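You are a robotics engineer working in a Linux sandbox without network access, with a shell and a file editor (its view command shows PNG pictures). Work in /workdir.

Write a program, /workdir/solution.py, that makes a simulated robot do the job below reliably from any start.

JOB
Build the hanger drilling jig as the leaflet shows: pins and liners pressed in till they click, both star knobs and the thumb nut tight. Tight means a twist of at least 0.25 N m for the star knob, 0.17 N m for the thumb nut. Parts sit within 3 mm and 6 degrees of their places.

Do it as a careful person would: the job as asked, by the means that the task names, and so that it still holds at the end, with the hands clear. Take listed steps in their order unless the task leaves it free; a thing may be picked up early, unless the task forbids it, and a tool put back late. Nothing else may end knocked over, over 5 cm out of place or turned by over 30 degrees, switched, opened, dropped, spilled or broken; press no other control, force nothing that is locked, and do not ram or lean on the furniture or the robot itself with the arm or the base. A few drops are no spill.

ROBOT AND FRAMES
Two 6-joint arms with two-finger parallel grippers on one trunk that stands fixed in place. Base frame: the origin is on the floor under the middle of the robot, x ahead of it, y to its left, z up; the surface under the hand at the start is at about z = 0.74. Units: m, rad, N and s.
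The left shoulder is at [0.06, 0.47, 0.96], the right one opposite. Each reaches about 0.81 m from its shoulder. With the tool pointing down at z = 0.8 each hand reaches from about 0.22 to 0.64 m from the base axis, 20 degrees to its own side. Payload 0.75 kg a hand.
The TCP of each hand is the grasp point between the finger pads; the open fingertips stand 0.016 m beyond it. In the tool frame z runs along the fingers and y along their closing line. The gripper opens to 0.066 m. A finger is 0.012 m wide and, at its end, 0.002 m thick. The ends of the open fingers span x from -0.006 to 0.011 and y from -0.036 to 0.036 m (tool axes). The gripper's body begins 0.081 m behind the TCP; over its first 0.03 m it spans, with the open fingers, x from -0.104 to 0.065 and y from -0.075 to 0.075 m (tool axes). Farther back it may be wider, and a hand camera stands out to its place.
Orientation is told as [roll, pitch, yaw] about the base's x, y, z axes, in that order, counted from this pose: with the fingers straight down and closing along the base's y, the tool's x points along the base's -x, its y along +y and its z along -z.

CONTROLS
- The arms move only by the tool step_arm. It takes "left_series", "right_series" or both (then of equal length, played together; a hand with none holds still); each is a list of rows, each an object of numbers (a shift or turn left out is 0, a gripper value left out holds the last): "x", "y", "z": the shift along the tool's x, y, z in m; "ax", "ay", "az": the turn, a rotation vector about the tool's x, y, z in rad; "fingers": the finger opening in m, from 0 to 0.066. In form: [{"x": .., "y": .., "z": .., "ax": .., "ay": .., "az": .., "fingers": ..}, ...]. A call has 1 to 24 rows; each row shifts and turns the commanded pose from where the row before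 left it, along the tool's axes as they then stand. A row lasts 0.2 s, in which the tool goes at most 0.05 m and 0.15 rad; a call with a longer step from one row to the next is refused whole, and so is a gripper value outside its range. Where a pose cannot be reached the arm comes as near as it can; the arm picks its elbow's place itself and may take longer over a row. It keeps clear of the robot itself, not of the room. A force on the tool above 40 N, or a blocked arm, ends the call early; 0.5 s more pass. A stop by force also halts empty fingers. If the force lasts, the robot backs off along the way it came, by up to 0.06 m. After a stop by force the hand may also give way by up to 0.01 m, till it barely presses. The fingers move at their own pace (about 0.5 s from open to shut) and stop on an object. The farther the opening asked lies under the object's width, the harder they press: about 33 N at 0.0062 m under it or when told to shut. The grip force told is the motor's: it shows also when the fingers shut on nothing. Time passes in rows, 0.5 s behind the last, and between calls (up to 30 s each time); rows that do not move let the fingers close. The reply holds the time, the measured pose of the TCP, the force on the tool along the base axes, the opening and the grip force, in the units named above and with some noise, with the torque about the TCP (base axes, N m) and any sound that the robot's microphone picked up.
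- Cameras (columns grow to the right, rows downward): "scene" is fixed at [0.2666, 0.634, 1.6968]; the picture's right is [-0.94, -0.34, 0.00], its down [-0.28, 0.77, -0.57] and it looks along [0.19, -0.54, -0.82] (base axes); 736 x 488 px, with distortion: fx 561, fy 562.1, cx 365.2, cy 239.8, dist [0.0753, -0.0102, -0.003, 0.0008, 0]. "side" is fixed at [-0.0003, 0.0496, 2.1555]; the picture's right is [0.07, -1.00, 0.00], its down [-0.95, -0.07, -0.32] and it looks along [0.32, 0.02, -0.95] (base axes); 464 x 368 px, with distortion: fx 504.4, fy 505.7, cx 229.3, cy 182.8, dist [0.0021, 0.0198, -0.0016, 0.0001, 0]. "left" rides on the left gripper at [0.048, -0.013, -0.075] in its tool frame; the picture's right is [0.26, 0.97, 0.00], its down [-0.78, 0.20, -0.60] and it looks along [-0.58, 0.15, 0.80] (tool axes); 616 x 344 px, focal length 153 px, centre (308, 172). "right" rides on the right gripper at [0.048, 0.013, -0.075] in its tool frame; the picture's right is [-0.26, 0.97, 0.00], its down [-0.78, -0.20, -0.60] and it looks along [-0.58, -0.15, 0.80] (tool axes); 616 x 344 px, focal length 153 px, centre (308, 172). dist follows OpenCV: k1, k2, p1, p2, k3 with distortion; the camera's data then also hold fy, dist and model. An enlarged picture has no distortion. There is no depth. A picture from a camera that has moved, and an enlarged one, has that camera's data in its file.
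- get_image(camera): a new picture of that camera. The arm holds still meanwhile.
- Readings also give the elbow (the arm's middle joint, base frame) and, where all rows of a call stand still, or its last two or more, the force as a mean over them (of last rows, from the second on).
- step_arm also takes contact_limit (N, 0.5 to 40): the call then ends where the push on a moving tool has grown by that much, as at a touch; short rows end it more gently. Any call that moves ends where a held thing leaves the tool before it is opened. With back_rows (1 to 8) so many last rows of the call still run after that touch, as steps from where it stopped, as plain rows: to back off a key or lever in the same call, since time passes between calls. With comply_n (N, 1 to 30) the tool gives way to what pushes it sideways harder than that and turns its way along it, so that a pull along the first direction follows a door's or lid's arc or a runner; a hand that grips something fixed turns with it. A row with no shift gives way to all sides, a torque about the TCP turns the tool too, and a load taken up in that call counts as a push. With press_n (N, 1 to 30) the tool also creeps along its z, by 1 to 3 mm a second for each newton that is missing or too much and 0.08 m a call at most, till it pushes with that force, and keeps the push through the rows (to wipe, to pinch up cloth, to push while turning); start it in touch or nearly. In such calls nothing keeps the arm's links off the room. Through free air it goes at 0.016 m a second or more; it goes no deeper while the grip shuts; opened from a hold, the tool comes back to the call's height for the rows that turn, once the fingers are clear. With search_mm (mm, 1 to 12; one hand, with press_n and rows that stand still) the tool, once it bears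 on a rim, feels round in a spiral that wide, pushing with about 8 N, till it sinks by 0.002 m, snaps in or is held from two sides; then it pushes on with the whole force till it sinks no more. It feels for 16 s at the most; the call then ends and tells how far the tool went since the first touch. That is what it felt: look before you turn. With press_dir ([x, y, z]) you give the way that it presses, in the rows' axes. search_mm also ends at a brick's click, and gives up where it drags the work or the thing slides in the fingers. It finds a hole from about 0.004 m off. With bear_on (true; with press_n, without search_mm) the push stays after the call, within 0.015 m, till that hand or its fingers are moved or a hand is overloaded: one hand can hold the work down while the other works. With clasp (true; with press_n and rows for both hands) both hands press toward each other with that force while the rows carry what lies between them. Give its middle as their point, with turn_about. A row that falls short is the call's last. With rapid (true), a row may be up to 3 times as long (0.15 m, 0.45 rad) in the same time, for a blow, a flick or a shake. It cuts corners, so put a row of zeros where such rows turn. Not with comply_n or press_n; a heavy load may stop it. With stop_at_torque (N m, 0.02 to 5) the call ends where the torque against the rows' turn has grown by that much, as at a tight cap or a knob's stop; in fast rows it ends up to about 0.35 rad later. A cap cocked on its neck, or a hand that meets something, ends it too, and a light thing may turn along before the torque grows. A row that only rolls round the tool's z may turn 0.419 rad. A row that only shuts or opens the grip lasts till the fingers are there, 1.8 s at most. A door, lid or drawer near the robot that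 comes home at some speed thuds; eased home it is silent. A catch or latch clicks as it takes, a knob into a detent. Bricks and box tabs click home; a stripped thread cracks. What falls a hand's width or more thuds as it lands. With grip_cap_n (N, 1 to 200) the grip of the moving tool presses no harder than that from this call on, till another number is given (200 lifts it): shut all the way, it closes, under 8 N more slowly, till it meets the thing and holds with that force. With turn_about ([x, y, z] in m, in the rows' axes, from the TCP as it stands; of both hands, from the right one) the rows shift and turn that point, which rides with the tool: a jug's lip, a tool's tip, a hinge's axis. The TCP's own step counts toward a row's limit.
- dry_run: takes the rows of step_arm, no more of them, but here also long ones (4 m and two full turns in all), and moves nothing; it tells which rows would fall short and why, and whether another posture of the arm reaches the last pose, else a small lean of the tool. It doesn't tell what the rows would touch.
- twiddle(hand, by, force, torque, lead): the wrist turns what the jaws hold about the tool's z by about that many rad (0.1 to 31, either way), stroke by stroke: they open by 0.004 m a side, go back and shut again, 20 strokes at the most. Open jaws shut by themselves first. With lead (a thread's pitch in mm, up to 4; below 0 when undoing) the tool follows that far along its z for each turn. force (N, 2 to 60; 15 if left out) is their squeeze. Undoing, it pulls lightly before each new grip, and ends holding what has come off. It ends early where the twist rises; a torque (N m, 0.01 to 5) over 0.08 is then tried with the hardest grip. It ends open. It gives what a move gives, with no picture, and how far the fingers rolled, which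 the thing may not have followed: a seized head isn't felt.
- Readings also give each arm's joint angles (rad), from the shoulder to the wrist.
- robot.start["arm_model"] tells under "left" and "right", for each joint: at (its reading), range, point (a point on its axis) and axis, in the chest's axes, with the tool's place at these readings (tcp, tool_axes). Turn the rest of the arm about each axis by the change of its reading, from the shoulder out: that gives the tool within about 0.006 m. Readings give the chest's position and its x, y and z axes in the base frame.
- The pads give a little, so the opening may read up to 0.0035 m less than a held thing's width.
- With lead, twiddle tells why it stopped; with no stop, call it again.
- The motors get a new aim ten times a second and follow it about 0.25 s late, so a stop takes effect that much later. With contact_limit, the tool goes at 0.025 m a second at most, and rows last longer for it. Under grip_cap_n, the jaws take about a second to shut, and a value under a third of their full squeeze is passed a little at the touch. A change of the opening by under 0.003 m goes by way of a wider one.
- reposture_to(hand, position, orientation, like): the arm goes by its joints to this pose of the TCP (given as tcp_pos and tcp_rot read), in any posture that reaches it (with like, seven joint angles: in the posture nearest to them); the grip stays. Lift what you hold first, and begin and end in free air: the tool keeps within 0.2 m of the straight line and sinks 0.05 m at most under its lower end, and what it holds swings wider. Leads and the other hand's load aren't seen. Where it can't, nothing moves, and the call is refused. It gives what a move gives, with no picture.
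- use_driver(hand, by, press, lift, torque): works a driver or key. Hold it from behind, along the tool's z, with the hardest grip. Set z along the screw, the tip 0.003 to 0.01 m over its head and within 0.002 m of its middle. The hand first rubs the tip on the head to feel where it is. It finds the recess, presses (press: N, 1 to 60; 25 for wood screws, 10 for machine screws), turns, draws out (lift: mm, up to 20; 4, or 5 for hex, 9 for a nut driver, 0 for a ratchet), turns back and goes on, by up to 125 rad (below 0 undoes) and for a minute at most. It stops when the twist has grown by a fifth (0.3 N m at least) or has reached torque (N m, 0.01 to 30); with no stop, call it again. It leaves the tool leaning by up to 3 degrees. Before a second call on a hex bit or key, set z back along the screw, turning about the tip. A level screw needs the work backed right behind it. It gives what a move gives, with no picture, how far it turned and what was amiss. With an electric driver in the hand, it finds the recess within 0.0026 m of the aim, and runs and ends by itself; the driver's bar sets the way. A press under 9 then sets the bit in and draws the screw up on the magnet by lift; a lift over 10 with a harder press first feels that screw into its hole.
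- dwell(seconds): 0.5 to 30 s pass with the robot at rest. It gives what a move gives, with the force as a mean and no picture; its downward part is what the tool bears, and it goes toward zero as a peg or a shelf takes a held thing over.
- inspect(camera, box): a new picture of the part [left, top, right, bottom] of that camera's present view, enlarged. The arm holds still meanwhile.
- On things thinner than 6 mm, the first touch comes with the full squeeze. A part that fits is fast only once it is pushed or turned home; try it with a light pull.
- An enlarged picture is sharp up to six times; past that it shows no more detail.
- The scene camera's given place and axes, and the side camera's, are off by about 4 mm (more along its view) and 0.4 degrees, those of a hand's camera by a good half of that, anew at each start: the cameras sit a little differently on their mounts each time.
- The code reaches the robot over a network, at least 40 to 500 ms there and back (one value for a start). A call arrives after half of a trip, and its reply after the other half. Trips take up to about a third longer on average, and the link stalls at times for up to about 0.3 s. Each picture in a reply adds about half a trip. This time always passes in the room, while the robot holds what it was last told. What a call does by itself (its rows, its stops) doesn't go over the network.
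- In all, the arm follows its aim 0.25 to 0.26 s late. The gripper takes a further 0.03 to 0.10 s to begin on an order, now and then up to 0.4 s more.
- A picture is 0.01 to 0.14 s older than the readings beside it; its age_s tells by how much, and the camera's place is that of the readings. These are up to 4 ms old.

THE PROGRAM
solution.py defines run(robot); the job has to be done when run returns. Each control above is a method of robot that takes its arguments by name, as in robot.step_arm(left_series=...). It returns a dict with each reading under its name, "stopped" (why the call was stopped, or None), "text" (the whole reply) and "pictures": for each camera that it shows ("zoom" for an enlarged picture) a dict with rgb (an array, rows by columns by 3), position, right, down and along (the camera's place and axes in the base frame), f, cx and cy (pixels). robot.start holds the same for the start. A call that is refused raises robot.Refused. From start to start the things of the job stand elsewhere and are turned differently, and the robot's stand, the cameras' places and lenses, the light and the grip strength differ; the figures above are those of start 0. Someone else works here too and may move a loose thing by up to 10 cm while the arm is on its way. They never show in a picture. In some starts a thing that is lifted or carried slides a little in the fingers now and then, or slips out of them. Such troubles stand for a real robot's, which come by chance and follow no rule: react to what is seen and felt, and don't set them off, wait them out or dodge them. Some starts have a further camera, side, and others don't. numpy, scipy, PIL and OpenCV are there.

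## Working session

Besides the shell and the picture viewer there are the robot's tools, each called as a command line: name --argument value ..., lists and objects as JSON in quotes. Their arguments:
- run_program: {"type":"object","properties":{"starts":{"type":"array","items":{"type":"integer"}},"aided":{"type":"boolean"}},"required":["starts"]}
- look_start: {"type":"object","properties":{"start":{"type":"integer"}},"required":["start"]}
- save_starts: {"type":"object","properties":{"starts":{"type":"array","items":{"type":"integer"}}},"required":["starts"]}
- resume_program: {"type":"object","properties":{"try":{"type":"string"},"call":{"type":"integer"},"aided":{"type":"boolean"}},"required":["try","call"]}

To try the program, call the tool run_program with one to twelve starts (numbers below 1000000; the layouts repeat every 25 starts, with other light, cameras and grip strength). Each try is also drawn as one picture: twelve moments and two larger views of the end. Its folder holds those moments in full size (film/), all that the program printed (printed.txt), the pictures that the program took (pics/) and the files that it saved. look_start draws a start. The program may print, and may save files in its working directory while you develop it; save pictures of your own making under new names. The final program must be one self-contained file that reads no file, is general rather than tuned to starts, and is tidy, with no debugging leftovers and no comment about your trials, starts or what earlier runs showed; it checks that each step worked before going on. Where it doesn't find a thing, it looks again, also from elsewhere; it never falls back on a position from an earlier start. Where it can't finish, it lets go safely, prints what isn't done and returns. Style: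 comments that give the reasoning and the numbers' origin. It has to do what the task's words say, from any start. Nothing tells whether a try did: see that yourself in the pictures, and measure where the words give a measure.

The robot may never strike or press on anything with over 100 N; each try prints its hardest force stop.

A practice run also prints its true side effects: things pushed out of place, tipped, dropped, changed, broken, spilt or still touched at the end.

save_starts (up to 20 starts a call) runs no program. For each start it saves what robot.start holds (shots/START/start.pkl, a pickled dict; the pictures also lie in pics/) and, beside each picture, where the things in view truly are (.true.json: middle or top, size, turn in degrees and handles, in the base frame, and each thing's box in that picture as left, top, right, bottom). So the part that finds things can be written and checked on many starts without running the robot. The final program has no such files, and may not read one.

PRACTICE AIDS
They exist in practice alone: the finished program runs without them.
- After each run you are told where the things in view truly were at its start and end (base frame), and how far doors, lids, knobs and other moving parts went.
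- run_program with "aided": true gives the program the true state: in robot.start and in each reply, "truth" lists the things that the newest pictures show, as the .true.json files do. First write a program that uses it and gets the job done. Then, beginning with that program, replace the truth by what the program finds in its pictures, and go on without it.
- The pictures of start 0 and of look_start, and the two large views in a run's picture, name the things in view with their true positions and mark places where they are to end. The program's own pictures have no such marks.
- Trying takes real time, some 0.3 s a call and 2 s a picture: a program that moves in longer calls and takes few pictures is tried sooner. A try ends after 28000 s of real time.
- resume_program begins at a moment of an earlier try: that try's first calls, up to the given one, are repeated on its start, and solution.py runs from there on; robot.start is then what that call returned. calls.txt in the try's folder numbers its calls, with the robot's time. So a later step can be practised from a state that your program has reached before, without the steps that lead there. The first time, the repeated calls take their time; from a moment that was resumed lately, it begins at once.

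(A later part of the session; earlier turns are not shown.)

```bash
cd /workdir; sed -n 561,1080p solution.py
```

```text
def peaks(scores, shifts, apart, most):
    """The indices of the best scores whose shifts lie apart."""
    scores, found = scores.copy(), []
    while len(found) < most and scores.max(initial=0) > 0:
        found.append(scores.argmax())
        scores[norm(shifts - shifts[found[-1]], axis=1) < apart] = 0
    return found


def level_shifts(reach, step):
    steps = np.arange(-reach, reach + step / 2, step)
    return grid(steps, steps, [0]).reshape(-1, 3)


def locate(views, shape, guesses, sigma, reach, step, others=(), most=3, axes=np.eye(3)):
    """The best fit among those that start within reach of a guessed pose, along the first two axes."""
    shifts, starts = level_shifts(reach, step) @ axes.T, []
    for T in guesses:
        scores = sweep(views, shape, T, shifts, step, others)
        starts += [(scores[k], shift(*shifts[k]) @ T) for k in peaks(scores, shifts, 2.5 * step, most)]
    starts = [start for _, start in sorted(starts, key=lambda s: -s[0])[:most]] or guesses[:1]
    wide = int(np.clip(2 * step * views[0].f / norm(starts[0][:3, 3] - views[0].T[:3, 3]), 6, 24))
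    return max((Fit(views, shape, start, sigma, others, (wide, wide // 2 + 2, 4), axes=axes) for start in starts),
               key=lambda fit: fit.score)


# ---------------------------------------------------------------- the arms

# Link lengths and joint limits from robot.start['arm_model']; its third joint is a dummy.
ELBOW, FOREARM, HAND = (0.05955, 0, 0.3), 0.3, 0.1997
UPPER_ARM, STRAIGHT = norm(ELBOW), np.arctan2(ELBOW[0], ELBOW[2])
LIMITS = np.array([[-3.05, -1.81, STRAIGHT, -3.05, -1.83, -3.05], [3.05, 1.22, 3.10, 3.05, 2.19, 3.05]])
STIFFNESS = np.array([43, 265, 227, 10, 37, 10])  # N m a radian, from the forces read in test pushes
FULL_OPENING = 0.066
PAD = np.array([5, 0, 10]) * MM  # the middle of the patch with which a finger holds


def shoulder(side):
    return shift(0.06, 0.47 * side, 0.96)


def forward(side, q):
    """The tool's pose at joint angles q; side is 1 for the left arm and -1 for the right."""
    q = np.moveaxis(q, -1, 0)
    return (shoulder(side) @ turn(Z, -side * q[0]) @ turn(Y, q[1]) @ shift(*ELBOW)
            @ turn(Y, q[2] - np.pi / 2) @ shift(FOREARM) @ turn(X, -side * q[3]) @ turn(Y, q[4])
            @ turn(X, -side * q[5]) @ shift(HAND) @ turn(Y, np.pi / 2))


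def backward(side, T, like=None):
    """Joint angles for T. Beyond reach the elbow is straight.

    Of the wrist's two postures it takes the one nearer to like, or else the one bent downwards
    unless that rolls the forearm almost over.
    """
    x, y, z = np.moveaxis(T[..., :3, 3] - HAND * T[..., :3, 2] - shoulder(side)[:3, 3], -1, 0)
    bend = np.arccos(np.clip((x * x + y * y + z * z - UPPER_ARM ** 2 - FOREARM ** 2) / (2 * UPPER_ARM * FOREARM), -1, 1))
    swing = np.arctan2(y, x)
    raised = np.arctan2(np.hypot(x, y), z) - np.arctan2(FOREARM * np.sin(bend), UPPER_ARM + FOREARM * np.cos(bend))
    M = turn(Y, np.pi / 2 - raised - bend) @ turn(Z, -swing) @ T @ turn(Y, -np.pi / 2)
    roll, pitch = -side * np.arctan2(M[..., 1, 0], -M[..., 2, 0]), np.arccos(M[..., 0, 0].clip(-1, 1))
    twist = -side * np.arctan2(M[..., 0, 1], M[..., 0, 2])
    flip = np.abs(roll) > 2.2 if like is None else np.abs(wrap(roll - like[3])) > np.pi / 2
    return np.stack([-side * swing, raised - STRAIGHT, bend + STRAIGHT, wrap(roll + np.pi * flip),
                     np.where(flip, -pitch, pitch), wrap(twist + np.pi * flip)], -1)


def lever(q):
    """How far out from the shoulder the wrist is."""
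    return UPPER_ARM * np.sin(q[..., 1] + STRAIGHT) + FOREARM * np.sin(q[..., 1] + q[..., 2])


class Mishap(Exception):
    """A step has not gone as planned, and is to be tried anew."""


class Arm:
    # What the readings leave out, and about how large it is: each joint's zero (6), the shoulder's
    # pose relative to the jig (6), the camera's seat on the hand (6) and the links' bending (3).
    DOUBT = np.r_[[0.05] * 6, spread(8, 8, 4, 0.3, 0.35, 0.5), spread(2.5, 2.5, 2.5, 0.25, 0.25, 0.25), [0.01] * 3]

    def __init__(self, robot, name):
        self.robot, self.name, self.side = robot, name, 1 if name == 'left' else -1
        self.errors, self.sightings, self.tone = np.zeros(len(self.DOUBT)), [], None  # tone: the table's, to its camera
        self.clicked, self.part, self.held = False, None, None  # held: the part's pose in the tool's frame
        self.middles, self.centring = [], np.eye(4)
        self.read(robot.start)
        self.command = forward(self.side, self.q)
        self.wide = View(robot.start['pictures'][name])
        self.seat = inv(self.command) @ self.wide.T

    def read(self, reply):
        own = {key[len(self.name) + 1:]: value for key, value in reply.items() if key.startswith(self.name)}
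        T = pose(own['tcp_pos'], Rotation.from_euler('xyz', own['tcp_rot']).as_matrix()) @ DOWN
        self.q = backward(self.side, T, np.delete(own['joint angles'], 2))
        self.opening, self.stopped, self.text = own['width'], reply['stopped'], reply['text']
        # A catch snaps as it takes, and pops if the part comes out again.
        for sound in re.findall('snap|click|pop', ''.join(re.findall('(?m)^heard.*', self.text))):
            self.clicked = sound != 'pop'
        self.force, self.torque = np.array(own['contact_force']), np.array(own['ft_torque'])

    # -- the calibrated model

    def bending(self, q, errors):
        """Each joint's error: its zero, and a part that grows with the weight on it."""
        load = np.stack([lever(q) - 0.45, np.sin(q[..., 1] + q[..., 2]) - 0.8,
                         np.sin(q[..., 1] + q[..., 2] + q[..., 4]) - 0.4], -1)
        return errors[:6] + load * errors[18:] @ np.eye(6)[[1, 2, 4]]

    def stand(self, errors):
        return nudge(shoulder(self.side), errors[6:12]) @ inv(shoulder(self.side))

    def model(self, q, errors):
        return self.stand(errors) @ forward(self.side, q + self.bending(q, errors))

    def joints(self, T, like=None):
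        """The angles that the arm reads when the tool truly is at T."""
        q = backward(self.side, inv(self.stand(self.errors)) @ T @ inv(self.centring), like)
        return q - self.bending(q - self.errors[:6], self.errors)

    def hand_at(self, q):
        return self.model(q, self.errors) @ self.centring

    @property
    def hand(self):
        return self.hand_at(self.q)

    @property
    def mount(self):
        return inv(self.centring) @ nudge(self.seat, self.errors[12:18])

    def calibrate(self, view, known, fit):
        """Adds a sighting of a thing whose pose is known, and refits the model to all sightings."""
        # However sharp the picture, the model itself is good to 0.3 mm and 0.1 degrees only.
        doubt = inv(fit.weight) + np.diag(spread(0.3, 0.3, 0.3, 0.1, 0.1, 0.1) ** 2)
        self.sightings.append((view.q, inv(view.T) @ fit.T, known, inv(np.linalg.cholesky(doubt))))
        q, seen, true, whiten = map(np.array, zip(*self.sightings))

        def misfit(scaled):
            errors = scaled * self.DOUBT
            T = self.model(q, errors) @ nudge(self.seat, errors[12:18]) @ seen
            turned = Rotation.from_matrix((T @ inv(true))[:, :3, :3]).as_rotvec()
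            return np.r_[(whiten @ np.c_[(T - true)[:, :3, 3], turned][..., None]).ravel(), scaled]

        result = least_squares(misfit, self.errors / self.DOUBT, loss='soft_l1', f_scale=3)
        self.errors = result.x * self.DOUBT

    def centre(self, aside):
        """Takes note that the middle between the fingers was seen that far aside.

        The calibration places the camera well, but leaves the fingers up to 2 mm in doubt.
        """
        self.middles.append(self.centring[Y, 3] + aside)
        self.centring = shift(y=np.median(self.middles))

    # -- the hand camera

    def rest(self):
        """The arm creeps on after a move, and a picture is older than the pose that comes with it."""
        self.read(self.robot.dwell(seconds=0.5))

    def look(self, point, radius):
        """An enlarged picture of what lies within radius of the point."""
        self.rest()
        self.wide.T = self.hand @ self.mount
        return self.view(self.wide.pixel(point + radius * np.vstack([np.eye(3), -np.eye(3)])))

    def view(self, pixels):
        view = enlarge(self.robot, self.name, self.wide.size, pixels)
        view.q = backward(self.side, view.T @ inv(self.seat), self.q)
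        view.T = self.hand_at(view.q) @ self.mount
        view.blockers = [(finger_shapes(self.opening), inv(self.mount))]
        return view

    # -- moving

    def aim(self, q, heading, push=(0, 0, 0)):
        """The command that brings the joints to q, each coming along its heading, and there exerts push (N).

        Measured in free air: each joint comes to rest sag below its command, and friction stops it
        a further band short of that.
        """
        sag = np.array([0, 0.041 * lever(q), 0.011, -0.001, 0.001, 0])
        band = np.array([0.004, 0.0265 * lever(q) + 0.001, 0.010, 0.003, 0.003, 0.006])
        pads = apply(forward(self.side, q + 1e-5 * np.eye(7, 6)), PAD[None])[:, 0]
        torques = (pads[:6] - pads[6]) / 1e-5 @ np.add(push, [0, 0, self.part.kind.weight if self.part else 0])
        lead = band * np.clip(heading / [0.0005, 0.001, 0.001, 0.002, 0.002, 0.004], -1, 1)
        return np.clip(q - sag + lead + torques / STIFFNESS, *LIMITS)

    def swing(self, q, extra=0, high=False):
        """Goes by the joints to q. A long swing may overshoot, so with high it aims as if from below."""
        aim = self.aim(q, np.where([0, high, 0, 0, 0, 0], -1, q - self.q)) + extra
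        T = forward(self.side, aim)
        rpy = Rotation.from_matrix((T @ DOWN)[:3, :3]).as_euler('xyz')
        try:
            self.read(self.robot.reposture_to(hand=self.name, position=T[:3, 3].tolist(), orientation=rpy.tolist(),
                                              like=np.insert(aim, 2, 0).tolist()))
        except self.robot.Refused as refusal:
            if np.abs(q - self.q).max() < 0.6:
                raise Mishap(f'the {self.name} arm refused a move ({refusal})') from refusal
            # It will not turn a held thing by about half a circle in one go.
            self.swing((self.q + q) / 2, high=True)
            return self.swing(q, extra, high)
        self.command = None if self.stopped else T
        self.check()

    def check(self, touch_is_fine=False):
        if self.part and (self.opening < 2.5 * MM or 'left the tool' in (self.stopped or '')):
            part, self.part = self.part, None
            part.T, part.lost = self.hand @ self.held, True
            raise Mishap(f'the {part.kind.name} slipped out')
        if self.stopped and not (touch_is_fine and ('as much as was asked' in self.stopped or 'torque' in self.stopped)):
            raise Mishap(f'the {self.name} arm was stopped ({self.stopped})')

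    def rows(self, aims, opening=None, rapid=False):
        """Rows for step_arm through these commands, within its limits of 0.05 m and 0.15 rad a row."""
        if self.command is None:
            self.swing(self.q)
        rows = []
        for aim in aims:
            start, step = self.command, gap(forward(self.side, aim), self.command)
            n = int(max(norm(step[:3]) / 0.045, norm(step[3:]) / 0.145) / (3 if rapid else 1)) + 1
            for k in range(n):
                T = nudge(start, step * (k + 1) / n)
                row = dict(zip(('x', 'y', 'z', 'ax', 'ay', 'az'), gap(inv(self.command) @ T, np.eye(4)).tolist()))
                rows.append(row if opening is None else {**row, 'fingers': float(opening)})
                self.command = T
        return rows

    def play(self, rows, **options):
        for k in range(0, len(rows), 24):
            self.read(self.robot.step_arm(**{self.name + '_series': rows[k:k + 24]}, **options))
            if self.stopped or 'out of reach' in self.text:
                self.command = None
                break
        self.check('contact_limit' in options or 'stop_at_torque' in options)

    def aims(self, poses, was, push=(0, 0, 0)):
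        aims = []
        for T in poses:
            q = self.joints(T, was)
            aims.append(self.aim(q, q - was, push))
            was = q
        return aims

    def line(self, T, pace):
        """The commands for going straight to T, by pace a row."""
        return self.aims(between(self.hand, T, pace), self.q)

    def glide(self, T, pace=12 * MM, opening=None, **options):
        self.play(self.rows(self.line(T, pace), opening), **options)

    def lower(self, T):
        """Goes slowly down to T; tells whether nothing stopped it. Friction alone reads up to 15 N."""
        self.glide(T, 5 * MM, contact_limit=22)
        return not self.stopped

    def settle(self, T, within=MM, tries=3):
        """Corrects the pose till the pads, or the held part's foot, are that near sideways; height matters less.

        Every move ends with a scatter of about 0.7 mm, so much less than a millimetre is not to be had.
        """
        q, extra, before = self.joints(T, self.q), 0, 0
        point = self.held if self.part else pose(PAD)
        for _ in range(tries):
            off = gap(T @ point, self.hand @ point)
            if norm(off[:2]) < within and abs(off[2]) < 1.5 * within and norm(off[3:]) < 20 * within:
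                break
            # A joint that stays short on the same side needs more than the usual push.
            short = q - self.q
            extra, before = np.where(short * before > 0, extra + short / 2, 0), short
            self.swing(q, extra)

    def grip(self, opening, **options):
        self.play([{'fingers': float(opening)}], **options)

    def eased(self, T):
        """T, leant outwards about the pads if the elbow would be nearly straight: there friction alone reads 40 N."""
        x, y, _ = T[:3, 3] - shoulder(self.side)[:3, 3]
        hinge = pose(apply(T, PAD)) @ turn(Z, np.arctan2(y, x))
        leant = hinge @ turn(Y, -np.arange(16) * DEG) @ inv(hinge) @ T
        return leant[np.minimum(self.joints(leant)[:, 2], STRAIGHT + 0.25).argmax()]

    def off(self, goal):
        """How far the held part is from the goal."""
        return gap(self.hand @ self.held, goal)

    def tool(self, goal, height=0):
        """The tool's pose that has the held part that high over the goal."""
        return shift(z=height) @ goal @ inv(self.held)


def enlarge(robot, camera, size, pixels):
    """The least enlargement, six times at most, of a camera's picture that holds these pixels."""
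    low, high = pixels.min(0).clip(0, size), pixels.max(0).clip(0, size)
    span = size * max(((high - low) / size).max(), 1 / 6)
    corner = np.clip((low + high - span) / 2, 0, size - span)
    box = np.rint(np.r_[corner, corner + span]).astype(int).tolist()
    return View(robot.inspect(camera=camera, box=box)['pictures']['zoom'])


# ---------------------------------------------------------------- keeping clear of things

def loft(sections, step):
    """Points on a body whose cross sections are the rectangles (x0, x1, y0, y1, z), in mm."""
    points = []
    for a, b in zip(sections, sections[1:]):
        for x0, x1, y0, y1, z in np.linspace(a, b, int(abs(a[4] - b[4]) / step) + 2):
            face = grid(np.linspace(x0, x1, int((x1 - x0) / step) + 2), np.linspace(y0, y1, int((y1 - y0) / step) + 2), [z])
            rim = np.ones(face.shape[:3], bool)
            rim[1:-1, 1:-1] = z == sections[0][4]
            points.append(face[rim])
    return np.unique(np.vstack(points), axis=0) * MM


# The hand in the tool's frame, from the task's figures and from pictures: one fingertip, the rest
# of that finger, then the rail, the camera, the bracket opposite it and the wrist.
TIP = loft([(0, 10.5, 0, 2, 15.5), (-6, 13, 1.5, 8, 0), (-12, 18, 3, 14, -16)], 6)
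FINGER = loft([(-14, 20, 3, 16, -22), (-27, 29, 6, 28, -52), (-27, 29, 6, 28, -70)], 14)
BODY = np.vstack([loft([(-25, 31, -76, 76, -80), (-25, 31, -76, 76, -110)], 17),
                  grid(np.linspace(-25, 31, 8), np.linspace(-76, 76, 20), [-80]).reshape(-1, 3) * MM,  # fine enough for a stud
                  loft([(38, 65, -26, 26, -73), (38, 68, -26, 26, -90), (40, 60, -26, 26, -115)], 17),
                  loft([(-104, -98, -25, 25, -96), (-117, -50, -25, 25, -123)], 19),
                  loft([(-35, 35, -45, 45, -125), (-35, 35, -45, 45, -235)], 40)])
CORNERS = BODY[ConvexHull(BODY).vertices]


def pair(points, opening):
    return np.vstack([(points + [0, opening / 2, 0]) * [1, side, 1] for side in BOTH])


class Relief:
    """How high things stand over the table, in cells of 2 mm."""
    CORNER, CELL, SIZE = np.array([0.1, -0.75]), 2 * MM, (425, 750)

    def __init__(self, heights=None):
        self.heights = np.full(self.SIZE, TABLE, np.float32) if heights is None else heights.copy()
        self.widened = {}

    @classmethod
    def cells(cls, points):
        index = ((points[..., :2] - cls.CORNER) / cls.CELL).astype(int)
        return index[..., 0].clip(0, cls.SIZE[0] - 1), index[..., 1].clip(0, cls.SIZE[1] - 1)

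    def add(self, points):
        np.maximum.at(self.heights, self.cells(points), points[:, 2])
        self.widened = {}

    def headroom(self, points, berth):
        """The least height of the points over anything within berth (mm) of them."""
        if berth not in self.widened:
            self.widened[berth] = cv2.dilate(self.heights, disc(berth))
        return (points[..., 2] - self.widened[berth][self.cells(points)]).min(-1)


def bulk(arm, opening=None):
    """Points on the hand and on what it holds, in the tool's frame."""
    points = [pair(np.vstack([TIP, FINGER]), opening or arm.opening)[::2], BODY]
    if arm.part:
        points.append(apply(arm.held, arm.part.kind.skin[::len(arm.part.kind.skin) // 300 + 1]))
    return np.vstack(points)


def clear_over(T, points, relief, least):
    """T, raised by least or more, till the points are over all things near them."""
    return shift(z=np.clip(8 * MM - relief.headroom(apply(T, points), 16), least, 95 * MM)) @ T


def travel(arm, q, relief):
    """Goes to q by the joints, with a stop or two at which the shoulder is raised if things are in the way.

    The way is kept low, so that a part that slips out does not fall far.
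    """
    start, share = arm.q, np.linspace(0, 1, 41)
    T = arm.hand_at(start + share[:, None] * (q - start))
    room, height = relief.headroom(apply(T, bulk(arm)), 16), T[:, 2, 3]
    wanted = np.minimum(room[0] + 0.2 * share, room[-1] + 0.2 * (1 - share)).clip(None, 25 * MM) - 5 * MM
    # reposture_to takes another way, or none, if the tool would sink 0.05 m under its lower end.
    lift = np.maximum(wanted - room, height[[0, -1]].min() - 0.035 - height).clip(0, 0.15)
    lift = lift / norm(T[:, :2, 3] - shoulder(arm.side)[:2, 3], axis=1)
    stops, raised = (), 0
    if lift.any():
        ways = [(s,) for s in share[4:-1:4]] + [(a, b) for a in (0.02, 0.1, 0.25) for b in (0.75, 0.9, 0.98)]
        needs = [(lift[1:-1] / np.interp(share[1:-1], [0, *w, 1], [0] + [1] * len(w) + [0])).max() for w in ways]
        raised, stops = min(zip(needs, ways), key=lambda way: way[0] + 0.04 * len(way[1]))
    for stop in [start + s * (q - start) - [0, raised, 0, 0, 0, 0] for s in stops] + [q]:
        arm.swing(stop, high=True)


# ---------------------------------------------------------------- finding the base and calibrating on it

class Stuck(Exception):
    """The job cannot go on."""


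def within_reach(arm, T, span=0.575):
    """T, drawn in towards the shoulder if the wrist would be farther off than span."""
    wrist = T[:3, 3] - HAND * T[:3, 2] - shoulder(arm.side)[:3, 3]
    inward = max(0, 1 - np.sqrt(max(span ** 2 - wrist[2] ** 2, 0)) / norm(wrist[:2]))
    return shift(*-inward * wrist[:2]) @ T


def bearing(arm, point):
    x, y, _ = point - shoulder(arm.side)[:3, 3]
    return np.arctan2(y, x)


def parked(arm):
    """Out to the side and back, off the table and out of the cameras' way."""
    return backward(arm.side, shift(0.22, 0.55 * arm.side, 1.04) @ leaning(0.45 * arm.side, 0))


def sight_base(robot, camera, most):
    """The best fit of the base in a fixed camera's picture, turned from square by that many degrees at most."""
    size = np.array(robot.start['pictures'][camera]['rgb'].shape[1::-1])
    whole = enlarge(robot, camera, size, np.array([0 * size, size]))
    guesses = [shift(0.5, 0, TABLE) @ turn(Z, yaw * DEG) for yaw in range(-most, most + 1, 5)]
    fit = locate([whole], BASE.shape, guesses, spread(20, 20, 2, 0.3, 0.3, 3), 0.35, 5 * MM)
    return fit


def find_base(robot, arms):
    """An arm may hide the base, so it is sought before and after they are parked, then from the side, then turned any way."""
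    fits = [sight_base(robot, 'scene', 5)]
    for arm in arms:
        arm.swing(parked(arm))
    # In plain view the base scores over 0.7; other things score up to 0.5.
    for camera, most, enough in (('scene', 5, 1), ('side', 5, 0.65), ('scene', 90, 0.55), ('side', 90, 0.55)):
        if camera in robot.start['pictures'] and all(fit.score < enough for fit in fits):
            fits.append(sight_base(robot, camera, most))
    fit = max(fits, key=lambda fit: fit.score)
    if fit.score < 0.35:
        raise Stuck('the base was not found')
    return shift(*fit.T[:2, 3], TABLE) @ turn(Z, gap(fit.T, np.eye(4))[5])


# Each sight of the base: the yaw off the arm's bearing and the lean (degrees), and the distance (m).
# They differ widely so that every joint's error shows; the first ones keep well clear of everything.
SIGHTS = [(0, 25, 0.24), (0, 40, 0.34), (45, 35, 0.22), (70, 10, 0.17), (0, 0, 0.17), (-70, 10, 0.17),
          (-45, 35, 0.2), (0, 36, 0.17)]


def facing(arm, point, yaw, lean, distance, past=0):
    """The tool's pose that points at the point, or a little past it, from that distance if the arm gets there."""
    return within_reach(arm, pose(point) @ leaning(bearing(arm, point) + yaw * DEG, lean * DEG) @ shift(-past, 0, -distance))


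def calibrate(arm, base, relief):
    middle = apply(base, np.array([0, 0, 0.02]))
    guesses = [nudge(base, spread(0, 0, z, 0, 0, yaw)) for z in range(-40, 41, 20) for yaw in range(-8, 9, 4)]
    views = []
    for sight in SIGHTS:
        travel(arm, arm.joints(facing(arm, middle, *sight)), relief)
        view = arm.look(middle, 0.14)
        rough = len(arm.sightings) < 3
        fit = locate([view], BASE.shape, guesses if rough else [base], spread(30, 30, 30, 6, 6, 6),
                     0.08 if rough else 0.02, 5 * MM, most=6 if rough else 3)
        if fit.score > 0.5:
            arm.calibrate(view, base, Fit([view], BASE.shape, fit.T, spread(30, 30, 30, 6, 6, 6), reaches=(4,)))
        views.append(view)
    if len(arm.sightings) < 5:
        raise Stuck(f'the {arm.name} hand camera does not see the base')
    for view in views:
        view.T = arm.hand_at(view.q) @ arm.mount
    return views


# Where the left hand's camera stands to survey the table, and the point on it that it looks at.
# Each point of the table is seen from two sides at least.
STATIONS = [((0.47, 0.22, 1.08), (0.66, 0.22)), ((0.42, 0.20, 1.08), (0.49, 0.20)), ((0.31, 0.22, 1.08), (0.33, 0.22)),
            ((0.24, 0.42, 1.05), (0.39, 0.36)), ((0.30, 0.45, 1.05), (0.61, 0.36))]
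BAND = 145  # the fingers leave this many rows free at the top of a hand camera's picture


def look_wide(arm):
    """Two pictures side by side of the free band."""
    arm.rest()
    return [arm.view(np.array([[left, 0], [left + 250, BAND]])) for left in (70, 296)]


def survey_from(arm, eye, target, relief):
    """Looks from the eye with the target in the middle of the free band."""
    x, y, z = np.r_[target, TABLE] - eye
    tilt = np.arctan2(np.hypot(x, y), -z) + np.arctan2(arm.wide.centre[1] - BAND / 2, arm.wide.f)
    camera = pose(eye) @ leaning(np.arctan2(y, x), tilt) @ turn(Z, np.pi / 2)
    travel(arm, arm.joints(within_reach(arm, camera @ inv(arm.mount))), relief)
    return look_wide(arm)


def survey(arm, relief, aside=(0, 0, 0)):
    mirror = np.array([1, arm.side, 1])
    return [view for eye, target in STATIONS
            for view in survey_from(arm, np.add(eye, aside) * mirror, target * mirror[:2], relief)]


def look_round(arm, point, radius, relief):
    """Pictures from several sides of what lies within radius of the point, or else of all that is round it.

    The hand stays well above anything that may stand unseen.
    """
    views, leans = [], np.arange(-20, 50, 10)
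    yaws, distance, past = ((-60, 0, 60), 0.17, 20 * MM) if radius else ((-75, -25, 25, 75), 0.24, 45 * MM)
    for yaw in yaws:
        tools = np.array([facing(arm, point, yaw, lean, distance, past) for lean in leans])
        cost = posture_cost(arm, tools) + ((leans - 20) / 15) ** 2
        cost[relief.headroom(apply(tools, bulk(arm)), 20) < 25 * MM] = np.inf
        if np.isfinite(cost.min()):
            travel(arm, arm.joints(tools[cost.argmin()]), relief)
            views += [arm.look(point, radius)] if radius else look_wide(arm)
    return views


# ---------------------------------------------------------------- choosing grasps

SLACK = 10 * MM  # how much wider than a part the jaws open round it
HOVER = 45 * MM
CARRY = 12  # the cost of one more carry, which takes time and may go wrong
# For the fingertips, the fingers and the body of the hand: the least height over things, and what
# it costs to pass them closer than so many millimetres. The dearest is a last resort: it may graze.
```

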